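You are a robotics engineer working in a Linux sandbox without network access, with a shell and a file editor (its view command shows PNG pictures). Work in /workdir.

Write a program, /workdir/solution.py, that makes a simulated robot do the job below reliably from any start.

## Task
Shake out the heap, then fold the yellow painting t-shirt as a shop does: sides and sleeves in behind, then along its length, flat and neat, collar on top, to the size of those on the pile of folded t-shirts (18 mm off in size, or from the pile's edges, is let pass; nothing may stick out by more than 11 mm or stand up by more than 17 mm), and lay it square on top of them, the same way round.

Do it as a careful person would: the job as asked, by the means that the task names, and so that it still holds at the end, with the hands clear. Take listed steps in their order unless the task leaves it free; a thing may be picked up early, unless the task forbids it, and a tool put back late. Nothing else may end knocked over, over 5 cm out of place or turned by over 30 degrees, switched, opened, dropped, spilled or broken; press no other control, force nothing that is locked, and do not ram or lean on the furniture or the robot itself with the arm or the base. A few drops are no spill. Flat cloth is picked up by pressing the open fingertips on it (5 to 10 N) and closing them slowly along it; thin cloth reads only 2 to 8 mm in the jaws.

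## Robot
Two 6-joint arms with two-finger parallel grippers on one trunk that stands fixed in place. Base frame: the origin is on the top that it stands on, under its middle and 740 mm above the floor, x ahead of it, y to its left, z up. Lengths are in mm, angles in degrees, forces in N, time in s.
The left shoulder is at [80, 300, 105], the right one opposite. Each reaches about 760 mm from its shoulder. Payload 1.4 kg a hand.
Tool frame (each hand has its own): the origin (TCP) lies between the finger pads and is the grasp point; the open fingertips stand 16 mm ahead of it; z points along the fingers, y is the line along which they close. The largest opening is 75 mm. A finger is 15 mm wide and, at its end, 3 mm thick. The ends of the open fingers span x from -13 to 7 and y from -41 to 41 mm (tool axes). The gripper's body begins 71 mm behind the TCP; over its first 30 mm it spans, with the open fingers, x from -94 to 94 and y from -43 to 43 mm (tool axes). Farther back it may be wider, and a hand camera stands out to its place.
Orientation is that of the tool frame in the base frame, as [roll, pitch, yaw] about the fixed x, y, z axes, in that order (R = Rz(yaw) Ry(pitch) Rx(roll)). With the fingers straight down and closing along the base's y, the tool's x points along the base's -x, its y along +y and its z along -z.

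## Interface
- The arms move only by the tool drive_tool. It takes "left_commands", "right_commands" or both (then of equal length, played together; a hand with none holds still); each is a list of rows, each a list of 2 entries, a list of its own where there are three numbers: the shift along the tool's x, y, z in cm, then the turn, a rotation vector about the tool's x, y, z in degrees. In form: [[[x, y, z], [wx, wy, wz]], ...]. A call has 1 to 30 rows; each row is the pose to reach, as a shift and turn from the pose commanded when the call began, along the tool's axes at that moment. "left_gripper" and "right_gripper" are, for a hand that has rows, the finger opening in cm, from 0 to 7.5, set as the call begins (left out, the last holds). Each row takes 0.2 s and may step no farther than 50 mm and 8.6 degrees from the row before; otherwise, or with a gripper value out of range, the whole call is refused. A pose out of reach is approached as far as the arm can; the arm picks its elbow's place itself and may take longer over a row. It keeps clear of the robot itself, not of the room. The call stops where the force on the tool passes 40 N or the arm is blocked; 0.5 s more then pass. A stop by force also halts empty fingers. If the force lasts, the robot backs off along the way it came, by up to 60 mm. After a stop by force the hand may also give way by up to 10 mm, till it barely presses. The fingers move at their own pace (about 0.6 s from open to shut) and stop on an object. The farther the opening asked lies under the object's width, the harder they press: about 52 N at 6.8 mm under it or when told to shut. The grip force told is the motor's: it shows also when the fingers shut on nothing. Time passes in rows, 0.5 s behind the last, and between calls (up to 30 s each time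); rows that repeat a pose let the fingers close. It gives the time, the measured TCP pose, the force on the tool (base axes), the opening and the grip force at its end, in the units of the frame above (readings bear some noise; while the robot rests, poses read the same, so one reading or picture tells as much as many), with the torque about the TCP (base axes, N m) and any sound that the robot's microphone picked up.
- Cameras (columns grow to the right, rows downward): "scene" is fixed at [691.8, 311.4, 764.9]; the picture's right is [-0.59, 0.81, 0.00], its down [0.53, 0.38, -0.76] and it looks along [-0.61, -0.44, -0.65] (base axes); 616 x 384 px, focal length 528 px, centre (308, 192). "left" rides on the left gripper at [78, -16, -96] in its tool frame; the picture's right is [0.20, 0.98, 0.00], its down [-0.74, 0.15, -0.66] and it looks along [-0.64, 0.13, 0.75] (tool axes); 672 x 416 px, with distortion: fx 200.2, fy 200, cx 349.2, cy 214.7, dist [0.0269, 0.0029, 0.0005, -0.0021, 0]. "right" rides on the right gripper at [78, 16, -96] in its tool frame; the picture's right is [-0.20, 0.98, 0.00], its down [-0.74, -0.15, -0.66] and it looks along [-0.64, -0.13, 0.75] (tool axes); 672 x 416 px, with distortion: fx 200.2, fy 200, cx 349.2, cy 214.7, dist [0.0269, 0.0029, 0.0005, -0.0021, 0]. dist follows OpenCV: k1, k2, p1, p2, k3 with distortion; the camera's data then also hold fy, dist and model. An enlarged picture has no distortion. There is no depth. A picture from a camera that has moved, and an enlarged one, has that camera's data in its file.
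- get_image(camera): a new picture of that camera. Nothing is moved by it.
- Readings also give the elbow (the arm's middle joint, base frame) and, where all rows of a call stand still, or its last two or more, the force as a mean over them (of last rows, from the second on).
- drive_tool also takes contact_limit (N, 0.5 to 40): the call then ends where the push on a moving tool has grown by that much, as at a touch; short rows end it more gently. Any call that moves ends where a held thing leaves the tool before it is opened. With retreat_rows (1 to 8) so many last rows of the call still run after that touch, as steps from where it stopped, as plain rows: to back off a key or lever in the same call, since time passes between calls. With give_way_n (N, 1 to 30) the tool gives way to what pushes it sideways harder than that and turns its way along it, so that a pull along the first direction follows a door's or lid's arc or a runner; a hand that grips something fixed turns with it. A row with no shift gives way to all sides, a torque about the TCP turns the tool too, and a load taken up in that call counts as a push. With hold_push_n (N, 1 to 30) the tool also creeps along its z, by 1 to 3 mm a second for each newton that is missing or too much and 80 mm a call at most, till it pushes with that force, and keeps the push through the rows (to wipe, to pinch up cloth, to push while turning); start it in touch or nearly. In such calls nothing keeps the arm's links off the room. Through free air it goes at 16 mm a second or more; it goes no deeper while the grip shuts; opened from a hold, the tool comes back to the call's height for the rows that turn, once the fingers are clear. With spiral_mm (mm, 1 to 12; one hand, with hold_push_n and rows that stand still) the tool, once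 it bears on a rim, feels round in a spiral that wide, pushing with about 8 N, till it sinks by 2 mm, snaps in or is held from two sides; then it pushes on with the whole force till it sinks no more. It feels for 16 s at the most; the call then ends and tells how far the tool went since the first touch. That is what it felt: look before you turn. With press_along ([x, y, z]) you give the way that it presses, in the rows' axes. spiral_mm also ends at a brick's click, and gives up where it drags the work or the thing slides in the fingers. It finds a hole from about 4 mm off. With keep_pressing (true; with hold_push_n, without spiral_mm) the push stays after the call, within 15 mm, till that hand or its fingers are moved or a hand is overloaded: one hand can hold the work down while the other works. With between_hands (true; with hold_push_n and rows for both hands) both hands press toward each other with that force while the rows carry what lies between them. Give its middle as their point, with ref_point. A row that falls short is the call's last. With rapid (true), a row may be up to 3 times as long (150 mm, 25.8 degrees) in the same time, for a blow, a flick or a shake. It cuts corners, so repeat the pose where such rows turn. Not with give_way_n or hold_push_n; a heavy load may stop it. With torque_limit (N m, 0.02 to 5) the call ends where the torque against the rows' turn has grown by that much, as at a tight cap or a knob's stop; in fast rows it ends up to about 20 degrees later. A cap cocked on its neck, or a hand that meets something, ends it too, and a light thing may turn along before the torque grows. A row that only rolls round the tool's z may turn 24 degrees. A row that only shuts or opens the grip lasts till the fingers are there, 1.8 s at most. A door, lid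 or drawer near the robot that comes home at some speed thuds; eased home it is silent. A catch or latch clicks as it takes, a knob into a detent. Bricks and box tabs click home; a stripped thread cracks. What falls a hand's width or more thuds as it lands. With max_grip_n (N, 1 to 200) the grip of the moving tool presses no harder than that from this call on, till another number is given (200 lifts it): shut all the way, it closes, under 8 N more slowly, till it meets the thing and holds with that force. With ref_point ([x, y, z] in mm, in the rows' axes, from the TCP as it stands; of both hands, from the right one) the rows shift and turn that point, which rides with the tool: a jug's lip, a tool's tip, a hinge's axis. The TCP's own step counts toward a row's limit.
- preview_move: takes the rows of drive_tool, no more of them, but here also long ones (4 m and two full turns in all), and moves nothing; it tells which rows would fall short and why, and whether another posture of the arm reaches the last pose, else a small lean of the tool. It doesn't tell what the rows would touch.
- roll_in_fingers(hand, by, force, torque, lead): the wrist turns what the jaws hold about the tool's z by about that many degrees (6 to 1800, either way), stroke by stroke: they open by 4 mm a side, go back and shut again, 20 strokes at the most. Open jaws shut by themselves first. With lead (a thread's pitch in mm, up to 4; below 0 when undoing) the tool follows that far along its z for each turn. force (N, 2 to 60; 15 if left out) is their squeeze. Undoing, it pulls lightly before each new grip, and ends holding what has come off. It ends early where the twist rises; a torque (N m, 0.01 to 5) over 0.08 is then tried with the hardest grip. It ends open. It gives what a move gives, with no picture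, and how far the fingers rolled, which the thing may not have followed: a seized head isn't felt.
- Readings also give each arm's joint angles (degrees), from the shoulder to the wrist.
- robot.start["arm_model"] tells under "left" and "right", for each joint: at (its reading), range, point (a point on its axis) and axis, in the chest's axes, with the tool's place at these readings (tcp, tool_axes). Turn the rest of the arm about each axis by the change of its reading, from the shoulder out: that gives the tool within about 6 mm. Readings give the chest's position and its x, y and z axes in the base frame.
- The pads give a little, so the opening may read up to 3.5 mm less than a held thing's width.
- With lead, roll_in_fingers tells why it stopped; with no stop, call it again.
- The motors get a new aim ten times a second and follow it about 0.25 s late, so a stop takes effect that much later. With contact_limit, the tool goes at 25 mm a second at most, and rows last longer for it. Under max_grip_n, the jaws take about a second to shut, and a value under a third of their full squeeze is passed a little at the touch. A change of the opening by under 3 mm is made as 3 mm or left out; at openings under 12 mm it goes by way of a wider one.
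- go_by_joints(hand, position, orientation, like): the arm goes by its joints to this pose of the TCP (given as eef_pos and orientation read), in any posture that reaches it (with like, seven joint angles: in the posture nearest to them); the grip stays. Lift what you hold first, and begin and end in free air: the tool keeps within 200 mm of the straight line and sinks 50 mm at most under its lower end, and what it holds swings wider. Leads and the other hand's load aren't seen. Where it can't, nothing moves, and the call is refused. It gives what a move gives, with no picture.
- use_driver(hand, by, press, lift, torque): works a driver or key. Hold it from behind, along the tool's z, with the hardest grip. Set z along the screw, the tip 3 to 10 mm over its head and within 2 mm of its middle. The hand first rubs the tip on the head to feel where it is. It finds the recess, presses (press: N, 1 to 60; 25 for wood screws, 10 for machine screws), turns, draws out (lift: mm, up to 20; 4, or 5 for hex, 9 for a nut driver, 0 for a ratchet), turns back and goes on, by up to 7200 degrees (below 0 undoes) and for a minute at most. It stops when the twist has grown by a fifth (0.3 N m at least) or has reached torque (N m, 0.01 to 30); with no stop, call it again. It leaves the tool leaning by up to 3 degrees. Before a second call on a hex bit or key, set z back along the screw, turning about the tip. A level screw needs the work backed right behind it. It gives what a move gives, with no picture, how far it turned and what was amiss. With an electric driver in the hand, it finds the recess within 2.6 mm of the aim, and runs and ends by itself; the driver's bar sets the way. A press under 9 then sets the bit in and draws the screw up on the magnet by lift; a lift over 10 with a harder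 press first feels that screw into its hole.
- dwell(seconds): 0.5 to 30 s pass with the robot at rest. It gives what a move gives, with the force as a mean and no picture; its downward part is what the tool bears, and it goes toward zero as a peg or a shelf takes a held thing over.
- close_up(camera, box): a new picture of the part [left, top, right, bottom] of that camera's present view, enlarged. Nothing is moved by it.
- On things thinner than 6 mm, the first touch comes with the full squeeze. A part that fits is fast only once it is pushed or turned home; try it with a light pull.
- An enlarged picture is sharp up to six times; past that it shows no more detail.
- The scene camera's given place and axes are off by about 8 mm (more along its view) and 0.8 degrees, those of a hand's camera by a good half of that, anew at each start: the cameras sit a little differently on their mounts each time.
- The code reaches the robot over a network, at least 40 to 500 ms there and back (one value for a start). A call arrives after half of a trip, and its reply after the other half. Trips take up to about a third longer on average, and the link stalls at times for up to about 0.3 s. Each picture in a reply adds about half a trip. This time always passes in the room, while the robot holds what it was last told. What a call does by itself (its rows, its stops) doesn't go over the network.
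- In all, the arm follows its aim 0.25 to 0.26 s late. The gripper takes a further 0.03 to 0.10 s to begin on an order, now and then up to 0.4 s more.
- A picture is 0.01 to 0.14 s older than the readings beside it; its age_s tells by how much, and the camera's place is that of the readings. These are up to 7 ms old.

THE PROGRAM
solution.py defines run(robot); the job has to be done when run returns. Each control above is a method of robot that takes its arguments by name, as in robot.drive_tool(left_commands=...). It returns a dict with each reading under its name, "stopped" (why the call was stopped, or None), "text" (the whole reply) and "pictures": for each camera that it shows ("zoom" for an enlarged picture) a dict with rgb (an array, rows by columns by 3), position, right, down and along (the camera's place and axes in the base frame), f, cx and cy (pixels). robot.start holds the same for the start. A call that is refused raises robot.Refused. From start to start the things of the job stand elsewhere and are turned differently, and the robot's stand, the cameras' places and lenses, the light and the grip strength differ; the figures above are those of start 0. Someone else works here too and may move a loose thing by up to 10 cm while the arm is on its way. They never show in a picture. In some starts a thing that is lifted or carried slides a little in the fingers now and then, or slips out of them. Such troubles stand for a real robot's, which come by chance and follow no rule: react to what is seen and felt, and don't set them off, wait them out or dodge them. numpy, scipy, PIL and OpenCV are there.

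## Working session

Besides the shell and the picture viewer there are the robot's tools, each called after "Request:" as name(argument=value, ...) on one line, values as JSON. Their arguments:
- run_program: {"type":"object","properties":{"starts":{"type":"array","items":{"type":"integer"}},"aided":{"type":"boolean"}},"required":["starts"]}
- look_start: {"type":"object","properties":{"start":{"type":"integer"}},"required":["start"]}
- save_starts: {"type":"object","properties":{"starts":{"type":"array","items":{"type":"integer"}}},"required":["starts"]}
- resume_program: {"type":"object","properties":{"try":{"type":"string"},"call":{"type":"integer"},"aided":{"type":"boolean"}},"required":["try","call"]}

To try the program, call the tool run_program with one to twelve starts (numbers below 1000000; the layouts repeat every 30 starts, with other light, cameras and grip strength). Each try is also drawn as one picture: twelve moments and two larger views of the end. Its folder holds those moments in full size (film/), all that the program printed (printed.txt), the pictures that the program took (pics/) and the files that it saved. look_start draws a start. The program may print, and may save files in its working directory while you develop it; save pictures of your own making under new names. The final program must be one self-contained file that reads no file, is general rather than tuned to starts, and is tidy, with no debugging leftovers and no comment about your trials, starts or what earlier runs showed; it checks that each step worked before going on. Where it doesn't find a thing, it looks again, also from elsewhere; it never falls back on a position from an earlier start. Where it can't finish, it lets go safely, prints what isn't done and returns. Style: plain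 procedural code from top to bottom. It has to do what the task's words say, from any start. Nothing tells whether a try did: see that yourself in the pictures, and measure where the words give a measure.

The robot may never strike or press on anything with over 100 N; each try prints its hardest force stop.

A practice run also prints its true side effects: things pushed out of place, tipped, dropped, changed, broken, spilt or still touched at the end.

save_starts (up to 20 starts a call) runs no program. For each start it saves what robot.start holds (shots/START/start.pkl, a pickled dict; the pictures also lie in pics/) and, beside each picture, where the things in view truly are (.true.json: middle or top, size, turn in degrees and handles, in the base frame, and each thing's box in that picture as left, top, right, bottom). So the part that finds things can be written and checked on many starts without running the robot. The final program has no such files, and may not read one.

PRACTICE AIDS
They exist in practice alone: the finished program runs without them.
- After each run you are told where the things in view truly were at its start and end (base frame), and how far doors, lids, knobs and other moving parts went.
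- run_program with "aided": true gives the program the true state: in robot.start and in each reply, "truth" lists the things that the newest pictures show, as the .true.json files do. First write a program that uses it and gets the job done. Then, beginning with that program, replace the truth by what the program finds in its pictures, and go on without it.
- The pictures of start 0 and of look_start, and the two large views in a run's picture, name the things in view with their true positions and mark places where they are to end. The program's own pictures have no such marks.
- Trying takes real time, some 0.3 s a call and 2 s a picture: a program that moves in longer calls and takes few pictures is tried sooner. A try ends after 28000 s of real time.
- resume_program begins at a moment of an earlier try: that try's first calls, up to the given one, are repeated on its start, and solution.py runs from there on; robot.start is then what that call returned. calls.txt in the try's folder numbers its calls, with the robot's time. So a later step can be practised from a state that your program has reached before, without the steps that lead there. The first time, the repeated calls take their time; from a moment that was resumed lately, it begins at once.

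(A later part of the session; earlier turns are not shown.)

```bash
cd /workdir; cat tools/lib5.py tools/lib6.py
```

```text
# Half of the flat shirt, across and along from the middle of its hem, and its hem corners, cuffs and shoulders.
HALF = np.array([(0, 0), (172, 0), (172, 285), (222, 272), (268, 362), (176, 462), (58, 486), (0, 470)], np.float32)
MARKS = np.array([(172, 0), (-172, 0), (255, 335), (-255, 335), (176, 455), (-176, 455)], float)
# How near a hold by two of these marks (or by any other place, last) comes to a flat shirt.
WORTH = np.array([[0.0, 1.0, 0.5, 0.3, 0.5, 0.3, 0.15],
                  [1.0, 0.0, 0.3, 0.5, 0.3, 0.5, 0.15],
                  [0.5, 0.3, 0.0, 0.7, 0.0, 0.6, 0.2],
                  [0.3, 0.5, 0.7, 0.0, 0.6, 0.0, 0.2],
                  [0.5, 0.3, 0.0, 0.6, 0.0, 0.5, 0.15],
                  [0.3, 0.5, 0.6, 0.0, 0.5, 0.0, 0.15],
                  [0.15, 0.15, 0.2, 0.2, 0.15, 0.15, 0.05]])


def pattern(step, least, most):
    """Places on the flat shirt that lie between least and most from its edge."""
    shape = np.vstack([HALF, HALF[-2:0:-1] * np.float32([-1, 1])])
    grid = np.stack(np.meshgrid(np.arange(-270.0, 271, step), np.arange(0.0, 490, step)), -1).reshape(-1, 2)
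    return grid[[least <= cv2.pointPolygonTest(shape, tuple(p), True) < most for p in grid]]


def hung(points, a, b, span, depth):
    """Where places of the flat shirt come to lie, along and below the line of two grips, when it hangs by a and b."""
    e, length = unit(b - a), np.linalg.norm(b - a)
    along, below = (points - a) @ e, (points - a) @ [-e[1], e[0]]
    beyond = along - np.clip(along, 0, length)
    return np.c_[(along - beyond) * span / length + 0.4 * beyond, depth * np.sqrt(below ** 2 + 0.7 * beyond ** 2)]


def creases(rgb, mask):
    inner = cv2.erode(mask.astype(np.uint8), disc(4))
    return np.minimum(cv2.morphologyEx(np.log(rgb[..., 0] + np.float32(10)), cv2.MORPH_BLACKHAT, disc(3)), 0.3) * inner, inner.astype(np.float32)


def guess_marks(rgb, mask, corners, held):
    """Fits the hanging pattern to a shirt that was laid down from two grips: the likely places of its marks, with weights."""
    start, span = held["left"], np.linalg.norm(held["right"] - held["left"])
    e = unit(held["right"] - start)
    axes = np.array([e, np.sign((mask_points(mask).mean(0) - start) @ [e[1], -e[0]]) * np.array([e[1], -e[0]])])
    grid = np.float32(to_cell(start + np.stack(np.meshgrid(np.arange(-120, 720, 10), np.arange(-10, 550, 10)), -1) @ axes))
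    seen = cv2.remap(mask.astype(np.uint8), grid, None, cv2.INTER_NEAREST)
    seen[0] = 0
    dark, inner = (cv2.GaussianBlur(im, (0, 0), 5) for im in creases(rgb, mask))
    rough = cv2.remap(dark / (inner + 0.05), grid, None, cv2.INTER_LINEAR)
    rough = (rough - rough[seen > 0].mean()) / rough[seen > 0].std() * seen

    def draw(points):
        im = np.zeros(seen.shape, np.uint8)
        im[tuple(np.clip(np.int32(np.round((points + [120, 10]) / 10)), 0, [83, 55]).T[::-1])] = 1
        return cv2.morphologyEx(im, cv2.MORPH_CLOSE, np.ones((3, 3), np.uint8)) > 0

    def distance(im):
        return np.minimum(cv2.distanceTransform(np.uint8(im == 0), cv2.DIST_L2, 3), 6)
    cloth, spots, outside = pattern(10, 2, 999), pattern(27, 4, 40), distance(seen)
    sleeve = np.abs(cloth[:, 0]) > 176
    costs, places = [], []
    for a in spots[spots[:, 0] >= 0]:
        for b in spots[np.abs(np.linalg.norm(spots - a, axis=1) - span) < 62]:
            for depth in (0.7, 0.8, 0.9):
                points, marks = hung(cloth, a, b, span, depth), start + hung(MARKS, a, b, span, depth) @ axes
                body, upper = draw(points[~sleeve]), draw(points[sleeve | (cloth[:, 1] > 330)])
                costs.append(2.5 * outside[body & ~upper].sum() + (outside - 1.2 * rough)[upper].sum() + 1.35 * distance(body | upper)[seen > 0].sum()
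                             + 1.9 * np.minimum(np.linalg.norm(marks[:2, None] - corners, axis=2).min(1), 70).sum()
                             + 0.4 * abs(np.linalg.norm(b - a) - span) + 870 * depth)
                places.append(marks)
    if not costs:
        return np.zeros((0, 6, 2)), np.zeros(0)
    best = np.argsort(costs)[:150]
    weights = np.exp((min(costs) - np.array(costs)[best]) / 100)
    return np.array(places)[best], weights / weights.sum()


def promising_pairs(rgb, mask, held):
    """Pairs of the outline's corners, the best to lift by first: (chance that they are the hem's, corner, corner)."""
    edge = even(outline(mask))
    corners = edge[corner_indices(edge, 9, 35)]
    hull = cv2.approxPolyDP(cv2.convexHull(edge.astype(np.float32)), 12, True)[:, 0]
    corners = np.array(list(corners) + [p for p in hull if not any(np.linalg.norm(p - c) < 40 for c in corners)], float)
    gaps = np.linalg.norm(corners[:, None] - corners, axis=2)
    worth, hem = 0.2 * gaps / 500, 0 * gaps
    if len(held) == 2:
        places, weights = guess_marks(rgb, mask, corners, held)
        away = np.linalg.norm(places[:, None] - corners[:, None], axis=3)
        near = np.exp(-(away / 75) ** 2 - (away - away.min(1, keepdims=True)) / 25)
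        share = np.concatenate([near, np.full(near.shape[:2] + (1,), 0.12)], 2)
        share /= share.sum(2, keepdims=True)
        worth = 0.3 * worth + np.einsum("k,kia,ab,kjb->ij", weights, share, WORTH, share, optimize=True)
        hem = np.einsum("k,ki,kj->ij", weights, share[..., 0], share[..., 1])
        again = np.linalg.norm(corners[:, None] - list(held.values()), axis=2).min(1) < 70
        worth[np.ix_(again, again)] *= 0.3
    bulk = np.sum(np.linalg.norm(mask_points(mask) - corners[:, None], axis=2) < 50, 1) * CELL ** 2
    sharp = np.clip(1.5 - bulk / 3500, 0.4, 1)
    worth = worth * np.outer(sharp, sharp)
    order = sorted(zip(*np.nonzero(np.triu(gaps > 230))), key=lambda ij: -worth[ij])
    return [(hem[i, j] + hem[j, i], corners[i], corners[j]) for i, j in order]


# ---------------------------------------------------------------- shaking out

def shake_by_one(mask, misses):
    """Shakes the shirt out by a place that stands far out from its middle and was not held last."""
    edge = outline(mask)
    score = np.linalg.norm(edge - mask_points(mask).mean(0), axis=1)
    for held in S["held"].values():
        score -= 1000 * (np.linalg.norm(edge - held, axis=1) < 80)
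    for k in np.argsort(-score)[::5]:
        p, jaw = grip_at(mask, edge[k], 24 + 12 * (misses % 4))
        for h in (HANDS if p[1] > -40 else HANDS[::-1]):
            if can_pinch(h, p, hand_yaw(h, p, jaw)) is not None:
                stand_aside(HANDS[h == "left"])
                if pinch({h: (p, ori(hand_yaw(h, p, jaw)))}, width=46):
                    hang_out(h)
                    return True
                let_go([h])
                return False
    return False


def in_frame(points, frame):
    return np.moveaxis((points[..., :2] - frame[0]) @ frame[1].T, -1, 0)


def flaw_of(rgb, mask, frame):
    """How far the shirt is from lying flat with both sleeves out; under 1 it is fit to be folded."""
    u, v = in_frame(cells(), frame)
    halves = [np.ptp(u[mask & (np.abs(v - at) < 5)]) / 2 for at in (60, 120, 180, 230)]
    sleeves = [(s * u[mask & (v > 230)]).max() - frame[2] for s in (1, -1)]
    short = min(455, 555 - frame[0][0]) - v[mask].max()
    dark, inner = creases(rgb, mask)
    rough = 100 * np.mean(dark[(inner > 0) & (np.abs(u) < 140) & (v > 50) & (v < 400)] > 0.07)
    flaws = [(174 - min(halves)) / 12, (max(halves[:3]) - 176) / 10, 20 / max(min(sleeves), 1), short / 22, rough / 1.1, abs(heading(frame[1][1])) / 10]
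    log("flaws", np.int32(halves), np.int32(sleeves), round(short), round(rough, 1), round(heading(frame[1][1])), np.round(flaws, 1))
    return max(flaws)


def corner_toward(mask, p, direction, reach=110):
    """Of the outline near p, the place that stands out farthest in that direction."""
    edge = even(outline(mask))
    return edge[np.argmax(edge @ unit(direction) - 10 * np.maximum(np.linalg.norm(edge - p, axis=1) - reach, 0))]


def cuff(mask, frame, side):
    edge = even(outline(mask))
    u, v = in_frame(edge, frame)
    return edge[np.argmax(side * u + 0.35 * v - 1000 * ((v < 250) | (edge[:, 0] > 535)))]


def flatten(cycles):
    """Shakes the shirt out until it lies flat on its front, its hem toward the robot; gives its outline and frame."""
    laid, misses, chances = "heap", 0, 0
    S["held"] = {}
    for cycle in range(cycles):
        rgb, mask = overview(laid)
        if mask.sum() * CELL ** 2 < 5000:
            return None
        grips, hem_chance, limit = None, 0, 999
        frame = shirt_frame(mask, S["held"]["left"], S["held"]["right"]) if laid == "in" else None
        if frame and frame[2] > 145 and in_frame(mask_points(mask), frame)[1].max() > 340:
            paint = paint_area(rgb, mask)
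            flaw = flaw_of(rgb, mask, frame)
            log("paint", paint, "flaw", round(flaw, 2))
            if paint > 120:
                # Hung by one side and then by the hem, it comes to lie on its other face.
                corner = corner_toward(mask, S["held"]["left"], frame[1][0] - frame[1][1], 60)
                for at in (340, 370, 300, 260):
                    grips, limit = grips or two_grips(mask, corner, frame[0] + [frame[2] + 10, at] @ frame[1]), 90
            elif flaw < 1 + 0.3 * chances:
                return mask, frame
            else:
                chances += 1
                grips = two_grips(mask, cuff(mask, frame, 1), cuff(mask, frame, -1))
        elif laid == "side":
            far = S["held"]["left"]
            grips, hem_chance = two_grips(mask, corner_toward(mask, far - [290, 0], [-1, 0.8]), corner_toward(mask, far, [1, 1], 60)), 1
        if not grips and mask.sum() * CELL ** 2 > 30000:
            limit = 999
            for hem_chance, a, b in promising_pairs(rgb, mask, S["held"])[:12]:
                grips = either_way(mask, a, b)
                if grips:
                    break
        if grips:
            log("grips", round(hem_chance, 2), {h: np.int32(g[0]).tolist() for h, g in grips.items()})
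            before, laid = laid, spread_out(grips, hem_chance, limit)
            if laid == "out" and limit < 999:
                laid = "side"
            elif laid == "missed":
                laid = before
        else:
            misses += not shake_by_one(mask, misses)
            laid = "one"
    return None
```

```bash
cd /workdir; cat tools/lib7.py tools/dev.py tools/exp.py
```

```text
# ---------------------------------------------------------------- folding

CLOSE = {"left": np.array([6., -7, 82, 82, 60, 98]), "right": np.array([-12., -12, 88, 82, 54, 89])}
FOLD = 103


def turn_over(h, p, jaw, shift):
    """Pinches the cloth's edge at p and turns it over in an arc that ends shift farther on."""
    yaw = hand_yaw(h, p + shift / 2, jaw)
    if not pinch({h: (p, ori(yaw))}, width=34):
        let_go([h])
        return False
    back, radius = -unit(shift), np.linalg.norm(shift) / 2
    end = easy_lean(h, np.r_[p + shift, 16], yaw, 25 * back)
    move(*[{h: (np.r_[p + shift * (1 - np.cos(a)) / 2, 16 * a / np.pi + 0.75 * radius * np.sin(a)], between((p, ori(yaw)), (p, end), a / np.pi)[1])}
           for a in np.linspace(0, np.pi, 9)[1:]], step=25, swing=7, tag="arc")
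    held = holds(h)
    still([h], 1, grip=24, tag="open")
    move({h: (np.r_[p + shift - 30 * back, 20], end)}, {h: (np.r_[p + shift - 45 * back, 90], end)}, step=35, tag="off")
    return True


def flip_in(h, frame, out, at, width, rise=0):
    """Turns the edge that lies at (out, at) over the fold line; width is how far out the cloth reaches when it is smooth."""
    origin, (across, along) = frame[:2]
    outward = across if h == "left" else -across
    stand_aside(HANDS[h == "left"])
    for bite in (5, 12, 19):
        end = 2 * FOLD - width + bite + 14
        log("flip", h, round(out), round(at), round(end))
        if turn_over(h, origin + (out - bite) * outward + at * along, heading(across), (end - out + bite) * outward + rise * along):
            return True
    return False


def slide(h, p, shift, z=2, yaw=None, gap=24):
    """Presses one hand on the cloth and slides it along."""
    R = ori(hand_yaw(h, p + shift, 0) if yaw is None else yaw)
    swing_to({h: (np.r_[p, z + 73], R)}, grip=gap, hold=1, tag="over")
    move(*[{h: (np.r_[p, z + k], R)} for k in (32, 12, 5, 0)], rows=4, tag="press")
    move({h: (np.r_[p + shift, z], R)}, step=18, hold=1, tag="slide")
    move({h: (np.r_[p + shift, z + 15], R)}, {h: (np.r_[p + shift, z + 78], R)}, rows=2, tag="off")


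def fold_sides(mask, frame):
    """Folds in the body's sides, draws the shirt clear of the table's edge and folds in the sleeves."""
    origin, axes, _ = frame
    u, v = in_frame(even(outline(mask), 2), frame)
    for h, s in zip(HANDS, (1, -1)):
        out = (s * u[np.abs(v - 90) < 6]).max()
        if not flip_in(h, frame, out, 90, out):
            return False
    h = "right" if origin[1] > -20 else "left"
    stand_aside(HANDS[h == "left"])
    slide(h, origin + 60 * axes[1], (HEM_X - origin[0]) * axes[1])
    edge = even(outline(look(CLOSE, 8, "body")), 2)
    u, v = in_frame(edge, frame)
    frame = (origin + np.median(v[(np.abs(u) < 70) & (v < 100)]) * axes[1], axes)
    u, v = in_frame(edge, frame)
    for h, s in zip(HANDS, (1, -1)):
        k = np.argmax(np.where((v > 250) & (v < 430) & (edge[:, 0] < 532), s * u + 0.2 * (v - 330), -999))
        if not flip_in(h, frame, s * u[k], v[k], max(s * u[k], 240), 15):
            return False
    return True


HEM_X = 66


def strip_frame(mask):
    """The middle of the near end of the folded shirt, the axes across and along it, and its length."""
    points = mask_points(mask)
    centre, _, angle = cv2.minAreaRect(points.astype(np.float32))
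    angle = (angle + 45) % 90 - 45
    axes = np.array([way(angle + 90), way(angle)])
    u, v = in_frame(points, (centre, axes))
    widths = [(round(u[np.abs(v - v.min() - k) < 4].max()), round(u[np.abs(v - v.min() - k) < 4].min())) for k in np.arange(20, np.ptp(v), 40)]
    log("strip", np.int32(centre), round(angle), "len", round(np.ptp(v)), widths)
    return centre + v.min() * axes[1], axes, np.ptp(v)


def splayed(centre, z, lean, angle):
    """Both hands on a strip of cloth, leaning apart so that they have room, and by lean along it."""
    return {h: (np.r_[centre + s * 80 * way(90 + angle), z], leaning(angle - 90 * s, lean * way(angle) - 26 * s * way(90 + angle))) for h, s in zip(HANDS, (1, -1))}


def fold_length(mask):
    """Takes the strip by its shoulders, draws it up and away, and lays the collar end back over the hem."""
    origin, axes, length = strip_frame(mask)
    angle = heading(axes[1])
    u, v = in_frame(outline(mask), (origin, axes))
    for bite in (8, 16, 24):
        held = [v[np.abs(u - s * 80) < 8].max() - bite for s in (1, -1)]
        grips = {h: (origin + s * 80 * axes[0] + at * axes[1], splayed(origin, 0, 0, angle)[h][1]) for h, s, at in zip(HANDS, (1, -1), held)}
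        if len(pinch(grips, z=2, width=34)) == 2:
            break
        let_go(HANDS)
    else:
        return False
    middle, top, reach = origin + np.mean(held) * axes[1], 222, 585

    def at(x, z, lean):
        return splayed(middle + (x - middle[0]) * axes[1], z, lean, angle)
    move(at(middle[0] + 3, 40, 8), at(reach - 15, 130, 20), at(reach, top, 28), step=28, hold=1, tag="raise")
    hem = reach + top - np.mean(held) - 82
    log("hem", hem, "held", held)
    keep("raised", [photo(h) for h in HANDS])
    tr()
    end = hem - 24
    move(at(end + top - 15, top, 28), at(end + 0.65 * top, 0.8 * top, 28), at(end + 0.3 * top, 0.45 * top, 28), at(end + 15, 55, 28), at(end, 28, 28), step=28, tag="over")
    still(HANDS, 1, grip=24, tag="open")
    move(at(end - 28, 30, 25), at(end - 32, 100, 15), step=35, tag="off")
    return True


# ---------------------------------------------------------------- the pile

PILE_TOP = 41


def pile_photos(centre):
    """Two pictures from the left hand, looking down on that place."""
    R, pics = ori(20, 50, -95), []
    for dx in (35, -75):
        swing_to({"left": (np.array([centre[0] + dx, centre[1] - 98, 447]) + R @ [-78, 16, 96 + TIP], R)}, grip=75, hold=2, tag="stereo")
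        pics.append(photo("left"))
        if S.get("zooms") is not None:
            S["zooms"].append(zoom_at(pics[-1], (centre[0] - 150, centre[0] + 150, centre[1] - 140, centre[1] + 140), 65))
    return pics


def footprint(pics, is_it, low, high):
    """The outline of a flat thing of one colour whose sides reach from low to high."""
    yes, no = np.zeros(SHAPE, bool), np.zeros(SHAPE, bool)
    for pic in pics:
        for z in (low, high):
            rgb, free = plan_view(pic, z)
            own = fill(cv2.morphologyEx(np.uint8(is_it(rgb.astype(float)) & free), cv2.MORPH_CLOSE, disc(2)))
            yes, no = yes | own, no | (free & ~own)
    return fill(yes & ~no)


def find_pile(guess):
    """The middle of the pile's top, the axes across and along it, its half sizes, and from where it was seen."""
    places = [np.array(p, float) for p in (guess, (350, 520), (350, 260), (230, 560))]
    for attempt in range(7):
        place = places.pop(0)
        pics = pile_photos(place)
        mask = footprint(pics, is_red, PILE_TOP - 14, PILE_TOP - 5)
        if mask.sum() * CELL ** 2 > 8000:
            origin, axes, length = strip_frame(mask)
            u, v = in_frame(outline(mask), (origin + length / 2 * axes[1], axes))
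            sides = np.array([[np.median(a[(s * a > 0) & (np.abs(b) < 75)]) for s in (1, -1)] for a, b in ((u, v), (v, u))])
            centre, half = origin + length / 2 * axes[1] + sides.mean(1) @ axes, np.ptp(sides, axis=1) / 2 + CELL / 2
            t = truth(None, "red")
            log("pile", centre.round(), round(heading(axes[1]), 1), 2 * half.round(1), "true", t and (t["centre"], t["yaw"] - 90))
            if np.linalg.norm(centre - place) < 35:
                S["pile_edge"] = centre[1] - half @ np.abs(axes[:, 1])
                return centre, axes, half, place
            places.insert(0, centre)
        if not places:
            break
    return None


def drag_on(mask, pile):
    """Takes the folded shirt by the middle of its left edge and draws it up onto the pile, steering it like a trailer."""
    origin, axes, length = strip_frame(mask)
    centre = origin + length / 2 * axes[1]
    u, v = in_frame(outline(mask), (centre, axes))
    left, right = (np.median(u[(s * u > 0) & (np.abs(v) < 50)]) for s in (1, -1))
    centre, out = centre + (left + right) / 2 * axes[0], (left - right) / 2 - 17
    start = centre + out * axes[0]

    def grip(p, direction, z):
        return {"left": (np.r_[p, z], leaning(heading(direction) - 90, -15 * direction))}
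    if not pinch({"left": (start, grip(start, axes[0], 0)["left"][1])}, z=5, width=50):
        let_go(["left"])
        return False
    side, trail = pile[1][0], 184
    end = pile[0] + (out + P["over"]) * side
    a, b = start - trail * axes[0], end - trail * side
    k = np.linalg.norm(b - a) / 3
    knots = np.array([a, a + k * axes[0], b - k * side, b])
    stations = []
    for s in np.linspace(0, 1, 15)[1:]:
        p = np.array([(1 - s) ** 3, 3 * s * (1 - s) ** 2, 3 * s * s * (1 - s), s ** 3]) @ knots
        direction = unit(np.array([(1 - s) ** 2, 2 * s * (1 - s), s * s]) @ np.diff(knots, axis=0))
        p = p + trail * direction
        z = np.interp(np.linalg.norm(end - p), [0, 15, 60, 170, 250, 380], [55, 70, P["z60"], P["peak"], P["peak"], 70])
        stations.append(grip(p, direction, z))
    move(grip(start + 5 * axes[0], axes[0], 45), *stations, step=24, hold=1, tag="drag")
    still(["left"], 1, grip=44, tag="open")
    move(grip(end + 6 * side, side, 90), grip(end + 10 * side, side, 150), step=30, tag="off")
    return True


def edge_errors(pile, name):
    """How far the folded shirt's edges stand out over the pile's, across and along, at each of its four corners."""
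    S["zooms"] = []
    pics = pile_photos(pile[3])
    centre = pile[3]
    keep("st_" + name, (S["zooms"], (centre[0] - 160, centre[0] + 160, centre[1] - 150, centre[1] + 150), 65, pics, pile))
    S["zooms"] = None
    tr()
    log("   ", truth() and truth()["corners"], truth(None, "red") and truth(None, "red")["centre"])
    u, v = in_frame(outline(footprint(pics, is_yellow, PILE_TOP + 9, PILE_TOP + 24)), pile)
    errors = {}
    for su in (1, -1):
        for sv in (1, -1):
            near_u, near_v = np.abs(v - sv * (pile[2][1] - 40)) < 15, np.abs(u - su * (pile[2][0] - 35)) < 15
            if not near_u.any() or not near_v.any():
                return None
            errors[su, sv] = np.array([(su * u[near_u]).max(), (sv * v[near_v]).max()]) - pile[2]
    log("EDGES", name, {k: np.int32(e).tolist() for k, e in errors.items()}, "extent", np.int32([u.max() - pile[2][0], -u.min() - pile[2][0], v.max() - pile[2][1], -v.min() - pile[2][1]]))
    return errors


def zoom_at(pic, box, z=15):
    h = pic["cam"]
    x, y = np.meshgrid(box[:2], box[2:])
    u, v = project(pic, np.c_[x.ravel(), y.ravel(), [z] * 4])
    rect = [int(max(u.min(), 0)), int(max(v.min(), 0)), int(min(u.max(), 672)), int(min(v.max(), 416))]
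    return correct(h, prepare(h, S["robot"].close_up(camera=h, box=rect)["pictures"]["zoom"]), False)


def look(where, z, name, box=(50, 580, -190, 110)):
    swing_to(where, grip=75, hold=1, tag="stereo")
    pics = [photo(h) for h in HANDS]
    rgb, mask = merge(pics, z)
    if name in ("sides", "length"):
        keep("st_" + name, ([zoom_at(p, box) for p in pics], box, z, pics))
    else:
        keep(name, (pics, S["last"].get("truth"), None))
    cv2.imwrite("%02d_%s.png" % (S["n"], name), rgb[20:350, 150:550, ::-1])
    log("LOOK", S["n"], name)
    tr()
    return mask


def resume(source):
    for line in open("/workdir/runs/%s_start%d/log.txt" % (source, start_no())):
        if line.startswith("offsets"):
            S["offsets"][line.split()[1]] = np.radians(np.array(line.split("[")[1].strip("]\n").split(), float))
            log(line.strip())
    log("wall", time.strftime("%X"))


def job():
    v = start_no()
    P.update(peak=[100, 130][v % 2], z60=[80, 95][v % 2], over=4, press=[7, 11][v // 2 % 2])
    log(P)
    set_up_cameras()
    stand_aside("right")
    pile = find_pile((350, 400))
    flat = flatten(11)
    if not flat:
        return
    fold_sides(*flat)
    fold_length(look(CLOSE, 15, "sides"))
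    mask = look(CLOSE, 15, "length")
    stand_aside("right")
    pile = find_pile(pile[0])
    drag_on(mask, pile)
    errors = edge_errors(pile, "dragged")
    centre, axes, half, _ = pile
    done = 0
    for key, e in sorted((errors or {}).items(), key=lambda t: t[1].min()):
        if e.min() < -8:
            p = centre + (key * (half + e - 28)) @ axes
            shift = (key * np.clip(-e, 0, 35)) @ axes
            log("nudge", key, p.round(), shift.round())
            slide("left", p, shift, PILE_TOP + P["press"], hand_yaw("left", p, heading(shift) + 90))
            done += 1
    if done:
        errors = edge_errors(pile, "nudged")
    for key in ((1, 1), (-1, 1)):
        p = centre + (key * (half + (errors[key] if errors else 0) - 32)) @ axes
        R = ori(hand_yaw("left", p, heading(axes[0])))
        swing_to({"left": (np.r_[p, 120], R)}, grip=30, hold=1, tag="over")
        move(*[{"left": (np.r_[p, PILE_TOP + k], R)} for k in (35, 18, 10, 6, 6, 20, 75)], rows=4, tag="pat")
    edge_errors(pile, "patted")


def run(robot):
    begin(robot)
    try:
        job()
    except Exception:
        import traceback
        log(traceback.format_exc())
    log("END", S["last"]["clock"], time.strftime("%X"))
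```

```bash
cd /workdir; ls runs | tail -30; ls runs/021_start29 runs/021_start29/film; grep -v "^ *$" runs/021_start29/log.txt | tail -120 | cut -c1-230
```

```text
010_start16
010_start17
010_start18
010_start19
010_start20
010_start21
010_start22
010_start23
011_start14
012_start19
013_start14
014_start14
015_start14
016_start14
017_start14
018_start14
019_start14
020_start14
021_start24
021_start25
021_start26
021_start27
021_start28
021_start29
021_start30
021_start31
021_start32
021_start33
021_start45
021_start52
runs/021_start29:
01_heap.pkl
01_heap.png
02_one.pkl
02_one.png
03_out.pkl
03_out.png
04_out.pkl
04_out.png
05_in.pkl
05_in.png
06_body.pkl
06_body.png
07_sides.png
07_st_sides.pkl
08_raised.pkl
09_length.png
09_st_length.pkl
10_st_dragged.pkl
11_st_nudged.pkl
12_st_patted.pkl
calls.txt
film
film.png
log.txt
pics
printed.txt
solution.py

runs/021_start29/film:
00_0s.png
01_16s.png
02_37s.png
03_56s.png
04_74s.png
05_94s.png
06_123s.png
07_146s.png
08_172s.png
09_204s.png
10_242s.png
11_281s.png
lay t=101.6/1025 | l [504 189  25] e[-4 10 -1]/2 tilt1 F[ 3 -3  1] o3.8 g17 | r [ 502 -253   26] e[-2 -7 -2]/2 tilt3 F[-8  2  0] o2.5 g42 c332 
slack t=102.5/1036 | l [503 183  23] e[-3  7  1]/2 tilt1 F[-9  0  0] o3.8 g17 | r [ 501 -247   25] e[-1 -4 -1]/2 tilt3 F[-8 -1 -1] o2.5 g42 c320 
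open t=108.2/1078 | l [503 187  23] e[-3  3  1]/1 tilt1 F[-1  0  0] o35.8 g0 | r [ 501 -251   24] e[-1  0  0]/0 tilt1 F[3 1 0] o36.5 g0 c324 
off t=109.5/1085 | l [502 188  93] e[-1  0  1]/0 tilt7 F[-7  2 -2] o35.8 g0 | r [ 501 -252   91] e[-1  1  2]/0 tilt6 F[ 1  0 -1] o36.5 g0 c328 
overview t=111.6/1086 | l [338 162 427] e[-2 -3 -1]/0 tilt57 F[-1  0 -1] o74.8 g0 | r [ 347 -163  394] e[2 2 0]/0 tilt50 F[1 1 2] o75.0 g0 c259 
VIEW 4 out area 0.55
   T [[258, -154, 4], [277, 172, 2], [451, 230, 3], [508, -257, 1]] [369, -25, 17] 0.57 34.0
grips 0.48 {'left': [291, 162], 'right': [275, -149]}
over t=115.3/1093 | l [294 164  90] e[-2 -2  1]/0 tilt2 F[ 0 -1  1] o35.8 g0 | r [ 277 -150   91] e[-1  1  0]/0 tilt1 F[0 0 0] o36.0 g0 c146 
press t=116.8/1100 | l [291 163  17] e[ 0 -1 -2]/0 tilt2 F[1 0 6] o35.5 g0 | r [ 274 -149   18] e[ 2  0 -3]/0 tilt1 F[ 0 -2 10] o36.0 g0 c145 
shut t=122.5/1146 | l [293 160  16] e[-1  3 -1]/1 tilt1 F[-1  0  4] o3.0 g51 | r [ 277 -145   18] e[-1 -5 -3]/2 tilt2 F[2 0 9] o3.5 g22 c140 
lift t=123.7/1157 | l [290 160  75] e[1 2 1]/1 tilt1 F[-3  0 -2] o3.0 g51 | r [ 276 -146   76] e[ 0 -4  0]/1 tilt2 F[ 1  1 -2] o3.5 g22 c140 
up t=126.0/1183 | l [367 129 390] e[ 3 -2  1]/1 tilt46 F[-2  0 -5] o3.0 g51 | r [ 368 -175  389] e[ 1 -1  1]/0 tilt48 F[-2  1 -6] o3.2 g21 c186 
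stretch t=127.1/1191 | l [366 144 390] e[3 2 1]/1 tilt47 F[ 3 -3  2] o3.0 g52 | r [ 366 -190  390] e[ 2 -5  1]/1 tilt48 F[1 2 3] o3.2 g21 c214 
stretch t=128.2/1202 | l [365 157 392] e[ 4  9 -1]/3 tilt47 F[ 2 -6  3] o3.0 g51 | r [ 365 -200  393] e[  4 -14  -2]/4 tilt49 F[0 7 2] o3.5 g21 c239 
half 179 in -31
high t=129.9/1215 | l [361 149 508] e[5 5 1]/2 tilt71 F[ 2 -3  4] o3.0 g51 | r [ 359 -204  509] e[  6 -10   0]/3 tilt73 F[1 5 3] o3.2 g21 c241 
shake t=132.5/1240 | l [362 149 509] e[4 6 1]/2 tilt72 F[-2 -4 -4] o3.0 g51 | r [ 361 -206  507] e[ 4 -7  2]/3 tilt73 F[2 3 3] o3.2 g21 c244 
lay t=137.2/1284 | l [169 132  28] e[-2 15 -4]/3 tilt2 F[ 2 -4  0] o3.0 g51 | r [ 171 -201   25] e[-4 -9 -1]/3 tilt3 F[2 4 0] o3.2 g21 c184 
slack t=138.3/1293 | l [156 127  27] e[-1  8 -3]/2 tilt1 F[ 1 -4  1] o3.0 g51 | r [ 157 -192   25] e[-2 -6 -1]/2 tilt2 F[1 2 2] o3.2 g20 c169 
open t=139.5/1303 | l [154 132  26] e[ 1  3 -2]/0 tilt2 F[0 0 1] o36.0 g0 | r [ 155 -196   24] e[ 0 -2  0]/1 tilt1 F[0 1 0] o36.2 g0 c175 
off t=140.6/1310 | l [153 131  95] e[1 1 1]/0 tilt2 F[-1  2 -2] o36.0 g0 | r [ 152 -194   95] e[ 3 -2 -1]/1 tilt1 F[-1 -1 -1] o36.2 g0 c171 
overview t=142.7/1313 | l [337 157 427] e[-1  3 -1]/0 tilt56 F[-1  0 -4] o75.0 g0 | r [ 350 -164  396] e[-1  2 -1]/0 tilt50 F[-4  2 -3] o75.0 g0 c254 
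VIEW 5 in area 0.93
   T [[141, -192, 7], [137, 125, 2], [498, 207, 17], [505, -288, 13]] [589, -42, 3] 0.92 24.0
flaws [164 167 172 173] [70 84] -25 0.2 3 [ 0.8 -0.4  0.3 -1.1  0.2  0.3]
paint 0.0 flaw 0.81
aside t=145.5/1318 | r [ 380 -449  327] e[ 2 -2 -1]/0 tilt45 F[-2  2 -4] o75.0 g0 c443 
flip left 165 90 60
over t=147.8/1321 | l [205 116  92] e[ 1 -1 -1]/0 tilt2 F[ 1 -1  1] o34.0 g0 c332 
press t=149.3/1328 | l [206 113  18] e[ 0  2 -3]/0 tilt2 F[ 2  0 14] o33.8 g0 c335 
shut t=150.5/1340 | l [205 111  18] e[ 1  4 -3]/1 tilt1 F[0 0 9] o2.2 g51 c333 
arc t=152.4/1360 | l [210  10  31] e[0 0 0]/1 tilt23 F[-2  4  0] o2.2 g51 c200 
open t=153.5/1371 | l [210  10  31] e[0 0 0]/0 tilt23 F[-1  2  0] o24.2 g0 c200 
off t=154.9/1383 | l [212 -32 106] e[-1  1  0]/0 tilt11 F[ 2 -6  1] o24.2 g0 c176 
aside t=157.6/1386 | l [384 452 325] e[-2 -2  1]/0 tilt45 F[-3 -2 -4] o75.0 g0 c521 
flip right 170 90 55
over t=159.7/1389 | r [ 221 -207   90] e[-1 -2  1]/0 tilt1 F[3 2 1] o34.0 g0 c434 
press t=161.2/1396 | r [ 218 -209   18] e[ 2 -1 -3]/0 tilt1 F[ 1 -1 12] o34.0 g0 c438 
shut t=162.4/1408 | r [ 218 -204   18] e[ 3 -5 -3]/2 tilt3 F[-1 -1 10] o2.2 g51 c437 
arc t=164.5/1431 | r [213 -92  31] e[ 2 -1  0]/1 tilt24 F[ 0 -2  2] o2.0 g51 c267 
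open t=165.6/1439 | r [213 -92  30] e[2 0 0]/0 tilt24 F[-1 -2  0] o24.0 g0 c267 
off t=166.9/1444 | r [210 -50 104] e[1 1 1]/0 tilt16 F[3 4 1] o24.0 g0 c252 
aside t=169.2/1447 | r [ 384 -447  324] e[-2 -3  1]/0 tilt45 F[3 0 4] o75.0 g0 c521 
over t=172.2/1450 | l [182 -47  88] e[1 1 3]/0 tilt2 F[-1  6 -2] o24.0 g0 c140 
press t=173.7/1458 | l [181 -47  24] e[ 2  1 -6]/0 tilt2 F[ 1 -4 14] o24.0 g0 c140 
slide t=175.4/1473 | l [133 -44  25] e[-7 -4 -7]/3 tilt5 F[ 2  0 13] o23.5 g0 c122 
off t=176.7/1485 | l [128 -48  95] e[-2  0  1]/1 tilt2 F[ 0  1 -1] o24.0 g0 c120 
stereo t=180.0/1489 | l [337 148 308] e[0 1 2]/0 tilt37 F[ 1 -1  1] o75.0 g0 | r [ 337 -222  312] e[ 1  0 -1]/0 tilt41 F[ 0 -2  2] o75.0 g0 c261 
LOOK 6 body
   T [[98, -113, 13], [116, 30, 19], [429, 195, 13], [432, -275, 12]] [552, -41, 9] 0.76 32.0
aside t=182.9/1495 | r [ 381 -450  327] e[ 1  0 -1]/0 tilt45 F[ 3 -1  4] o75.0 g0 c407 
flip left 228 347 -15
over t=185.0/1497 | l [422 189  89] e[-2  0  2]/0 tilt2 F[-4  1 -2] o33.8 g0 c471 
press t=186.5/1505 | l [419 189  17] e[ 1  0 -2]/0 tilt2 F[4 0 9] o33.8 g0 c472 
shut t=187.6/1517 | l [417 185  17] e[ 3  3 -2]/1 tilt1 F[-2  0  7] o2.5 g50 c470 
arc t=191.2/1551 | l [438 -51  32] e[ 2  1 -1]/1 tilt20 F[ 3 -2  2] o2.5 g52 c269 
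open t=192.3/1563 | l [439 -51  32] e[ 2  2 -1]/0 tilt20 F[-4  2 -1] o24.5 g0 c268 
off t=193.6/1573 | l [441 -91 101] e[2 0 3]/0 tilt29 F[-2  4 -2] o24.5 g0 c238 
aside t=196.3/1577 | l [379 451 326] e[ 3 -1  0]/0 tilt45 F[-2 -1 -3] o75.0 g0 c520 
flip right 233 342 -15
over t=198.2/1579 | r [ 437 -261   91] e[-1 -2  0]/1 tilt1 F[2 1 2] o34.5 g0 c508 
press t=199.7/1588 | r [ 436 -262   18] e[ 1  0 -3]/0 tilt1 F[2 1 6] o34.5 g0 c509 
shut t=200.8/1602 | r [ 434 -260   18] e[ 2 -3 -3]/1 tilt2 F[-2  0  5] o3.0 g51 c508 
arc t=204.3/1661 | r [435 -17  33] e[ 1  2 -2]/0 tilt19 F[-1  0  1] o3.0 g51 c317 
open t=205.4/1678 | r [434 -16  32] e[ 2  2 -1]/0 tilt19 F[-3 -3  0] o24.0 g0 c317 
off t=206.7/1694 | r [434  25 104] e[0 2 1]/0 tilt24 F[3 2 1] o24.0 g0 c282 
stereo t=209.1/1705 | l [332 150 310] e[5 0 0]/0 tilt37 F[2 1 2] o75.0 g0 | r [ 338 -226  310] e[0 3 1]/0 tilt41 F[ 2 -1  2] o74.8 g0 c265 
LOOK 7 sides
   T [[98, -113, 11], [117, 30, 20], [458, -60, 11], [431, 8, 20]] [549, -42, 6] 0.58 33.0
strip [320 -37] 0 len 472 [(101, -107), (103, -109), (107, -113), (111, -115), (113, -113), (115, -115), (113, -107), (109, -105), (107, -101), (107, -91), (105, -95), (67, -75)]
over t=213.7/1715 | l [526  50  90] e[2 1 1]/0 tilt28 F[ 6 -3  1] o34.0 g0 | r [ 533 -125   94] e[ 3  1 -3]/0 tilt28 F[-6  0 -1] o34.5 g0 c78 
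press t=215.2/1726 | l [530  48  21] e[ 0  2 -6]/1 tilt25 F[ 5 -2 10] o34.0 g0 | r [ 535 -124   21] e[ 1  0 -6]/1 tilt27 F[4 0 9] o34.5 g0 c69 
shut t=216.3/1743 | l [529  47  21] e[ 1  3 -6]/1 tilt25 F[-5  2  6] o2.5 g51 | r [ 536 -124   21] e[ 0  0 -6]/1 tilt28 F[3 1 8] o2.5 g51 c69 
raise t=219.1/1779 | l [575  49 230] e[1 1 3]/1 tilt45 F[-5  2 -3] o2.5 g51 | r [ 575 -124  235] e[ 3  0 -1]/1 tilt41 F[-6 -2 -4] o2.0 g51 c73 
hem 276.0 held [np.float64(446.0), np.float64(452.0)]
   T [[278, -95, 12], [304, 43, 20], [570, -54, 144], [523, -33, 100]] [589, -41, 228] 0.41 240.0
over t=223.5/1829 | l [244  47  41] e[1 3 0]/1 tilt39 F[0 0 2] o2.5 g51 | r [ 245 -124   42] e[ 0  1 -2]/0 tilt39 F[1 1 2] o2.0 g51 c66 
open t=224.6/1842 | l [244  48  40] e[1 2 1]/0 tilt39 F[ 0 -1  2] o24.5 g0 | r [ 246 -125   42] e[-1  1 -1]/0 tilt39 F[0 0 0] o24.0 g0 c67 
off t=226.0/1854 | l [215  48 110] e[1 2 4]/0 tilt30 F[-1  0 -3] o24.5 g0 | r [ 217 -125  112] e[-1  1  2]/0 tilt30 F[-2 -2 -2] o24.0 g0 c67 
stereo t=229.3/1859 | l [338 148 309] e[-1  1  1]/0 tilt37 F[-2  0 -3] o75.0 g0 | r [ 339 -224  310] e[-1  1  1]/0 tilt41 F[ 0  0 -3] o75.0 g0 c263 
LOOK 9 length
   T [[262, -91, 11], [289, 40, 10], [333, -2, 6], [334, -105, 9]] [236, -46, 3] 0.3 39.0
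aside t=232.7/1866 | r [ 384 -449  326] e[-2 -1  0]/0 tilt45 F[ 2 -1  2] o75.0 g0 c408 
stereo t=234.6/1868 | l [393 365 366] e[2 0 2]/0 tilt50 F[-1  0 -1] o75.0 g0 c503 
stereo t=236.4/1872 | l [282 365 370] e[ 3  0 -2]/0 tilt49 F[ 1 -1 -1] o75.0 g0 c462 
strip [330 369] 16 len 229 [(92, -93), (102, -102), (103, -99), (102, -97), (98, -93), (94, -87)]
pile [331. 371.] 16.1 [201.6 223.6] true ([334.0, 375.0, 31.0], 16.0)
strip [340 -34] 0 len 240 [(98, -76), (112, -100), (112, -104), (114, -110), (116, -114), (120, -118)]
over t=239.3/1876 | l [341  64  94] e[-1  1  1]/0 tilt13 F[-3  0  0] o50.0 g0 c349 
press t=240.8/1885 | l [339  65  22] e[ 1  0 -3]/0 tilt14 F[ 3 -1  7] o50.0 g0 c352 
shut t=242.1/1903 | l [339  62  22] e[ 1  3 -3]/1 tilt15 F[-1 -1  4] o5.5 g51 c352 
drag t=247.5/1983 | l [304 465  70] e[-1  3  1]/1 tilt14 F[2 1 2] o5.2 g51 c539 
open t=248.6/1999 | l [303 465  70] e[0 3 1]/1 tilt14 F[2 1 1] o44.2 g0 c539 
off t=250.1/2012 | l [297 478 164] e[ 1 -2  1]/0 tilt13 F[ 1 -1 -1] o44.2 g0 c534 
stereo t=252.6/2015 | l [393 366 366] e[ 2 -1  2]/0 tilt50 F[2 0 2] o75.0 g0 c503 
stereo t=254.7/2019 | l [285 366 369] e[ 0 -1 -1]/0 tilt50 F[-1  0  1] o75.0 g0 c462 
   T [[277, 295, 50], [266, 436, 62], [314, 406, 46], [349, 299, 51]] [242, 343, 44] 0.29 80.0
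    [[480.0, 284.0, 57.0], [418.0, 516.0, 50.0], [214.0, 452.0, 48.0], [263.0, 259.0, 61.0]] [334.0, 375.0, 31.0]
EDGES dragged {(1, 1): [9, 6], (1, -1): [8, -16], (-1, 1): [24, 4], (-1, -1): [9, 0]} extent [17 27  8  0]
nudge (1, -1) [244. 431.] [-16.  -5.]
over t=257.9/2025 | l [246 431 136] e[-3  0  1]/0 tilt2 F[1 0 1] o24.2 g0 c523 
press t=259.4/2038 | l [244 431  65] e[-1  0 -1]/0 tilt2 F[0 0 2] o24.2 g0 c524 
slide t=260.5/2056 | l [230 427  64] e[-3 -1  0]/0 tilt2 F[2 1 1] o24.2 g0 c519 
off t=261.8/2071 | l [227 427 142] e[0 0 0]/0 tilt2 F[-2 -2 -1] o24.2 g0 c514 
stereo t=264.5/2073 | l [394 365 367] e[1 0 1]/0 tilt50 F[0 0 2] o75.0 g0 c504 
stereo t=266.6/2078 | l [288 367 366] e[-3 -2  2]/0 tilt49 F[1 0 1] o75.0 g0 c464 
   T [[277, 295, 50], [264, 437, 58], [314, 405, 47], [349, 299, 51]] [240, 342, 43] 0.3 78.0
    [[480.0, 284.0, 58.0], [418.0, 516.0, 50.0], [210.0, 453.0, 48.0], [263.0, 258.0, 60.0]] [334.0, 375.0, 31.0]
EDGES nudged {(1, 1): [10, 4], (1, -1): [8, -10], (-1, 1): [24, 3], (-1, -1): [9, 0]} extent [19 26  6  0]
over t=269.6/2083 | l [390 472 136] e[-1 -3  0]/0 tilt4 F[-5 -3 -2] o30.2 g0 c536 
pat t=271.9/2105 | l [389 471 130] e[0 0 2]/0 tilt3 F[-1  0 -2] o30.2 g0 c536 
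over t=273.4/2107 | l [435 303 137] e[ 1  2 -1]/0 tilt4 F[-3  0 -2] o30.2 g0 c515 
pat t=275.7/2128 | l [436 304 132] e[0 2 0]/0 tilt4 F[-2  1 -2] o30.2 g0 c515 
stereo t=278.2/2131 | l [393 365 367] e[1 0 1]/0 tilt50 F[0 0 0] o74.8 g0 c503 
stereo t=280.4/2135 | l [284 367 368] e[ 0 -2  0]/0 tilt50 F[ 0 -1  0] o74.8 g0 c462 
   T [[277, 295, 51], [264, 437, 58], [314, 405, 47], [349, 299, 51]] [240, 342, 43] 0.3 77.0
    [[481.0, 284.0, 54.0], [419.0, 516.0, 46.0], [210.0, 453.0, 49.0], [264.0, 258.0, 60.0]] [334.0, 375.0, 31.0]
EDGES patted {(1, 1): [8, 5], (1, -1): [10, -10], (-1, 1): [24, 4], (-1, -1): [10, 0]} extent [15 26  7  0]
END 280.4 13:17:17
```

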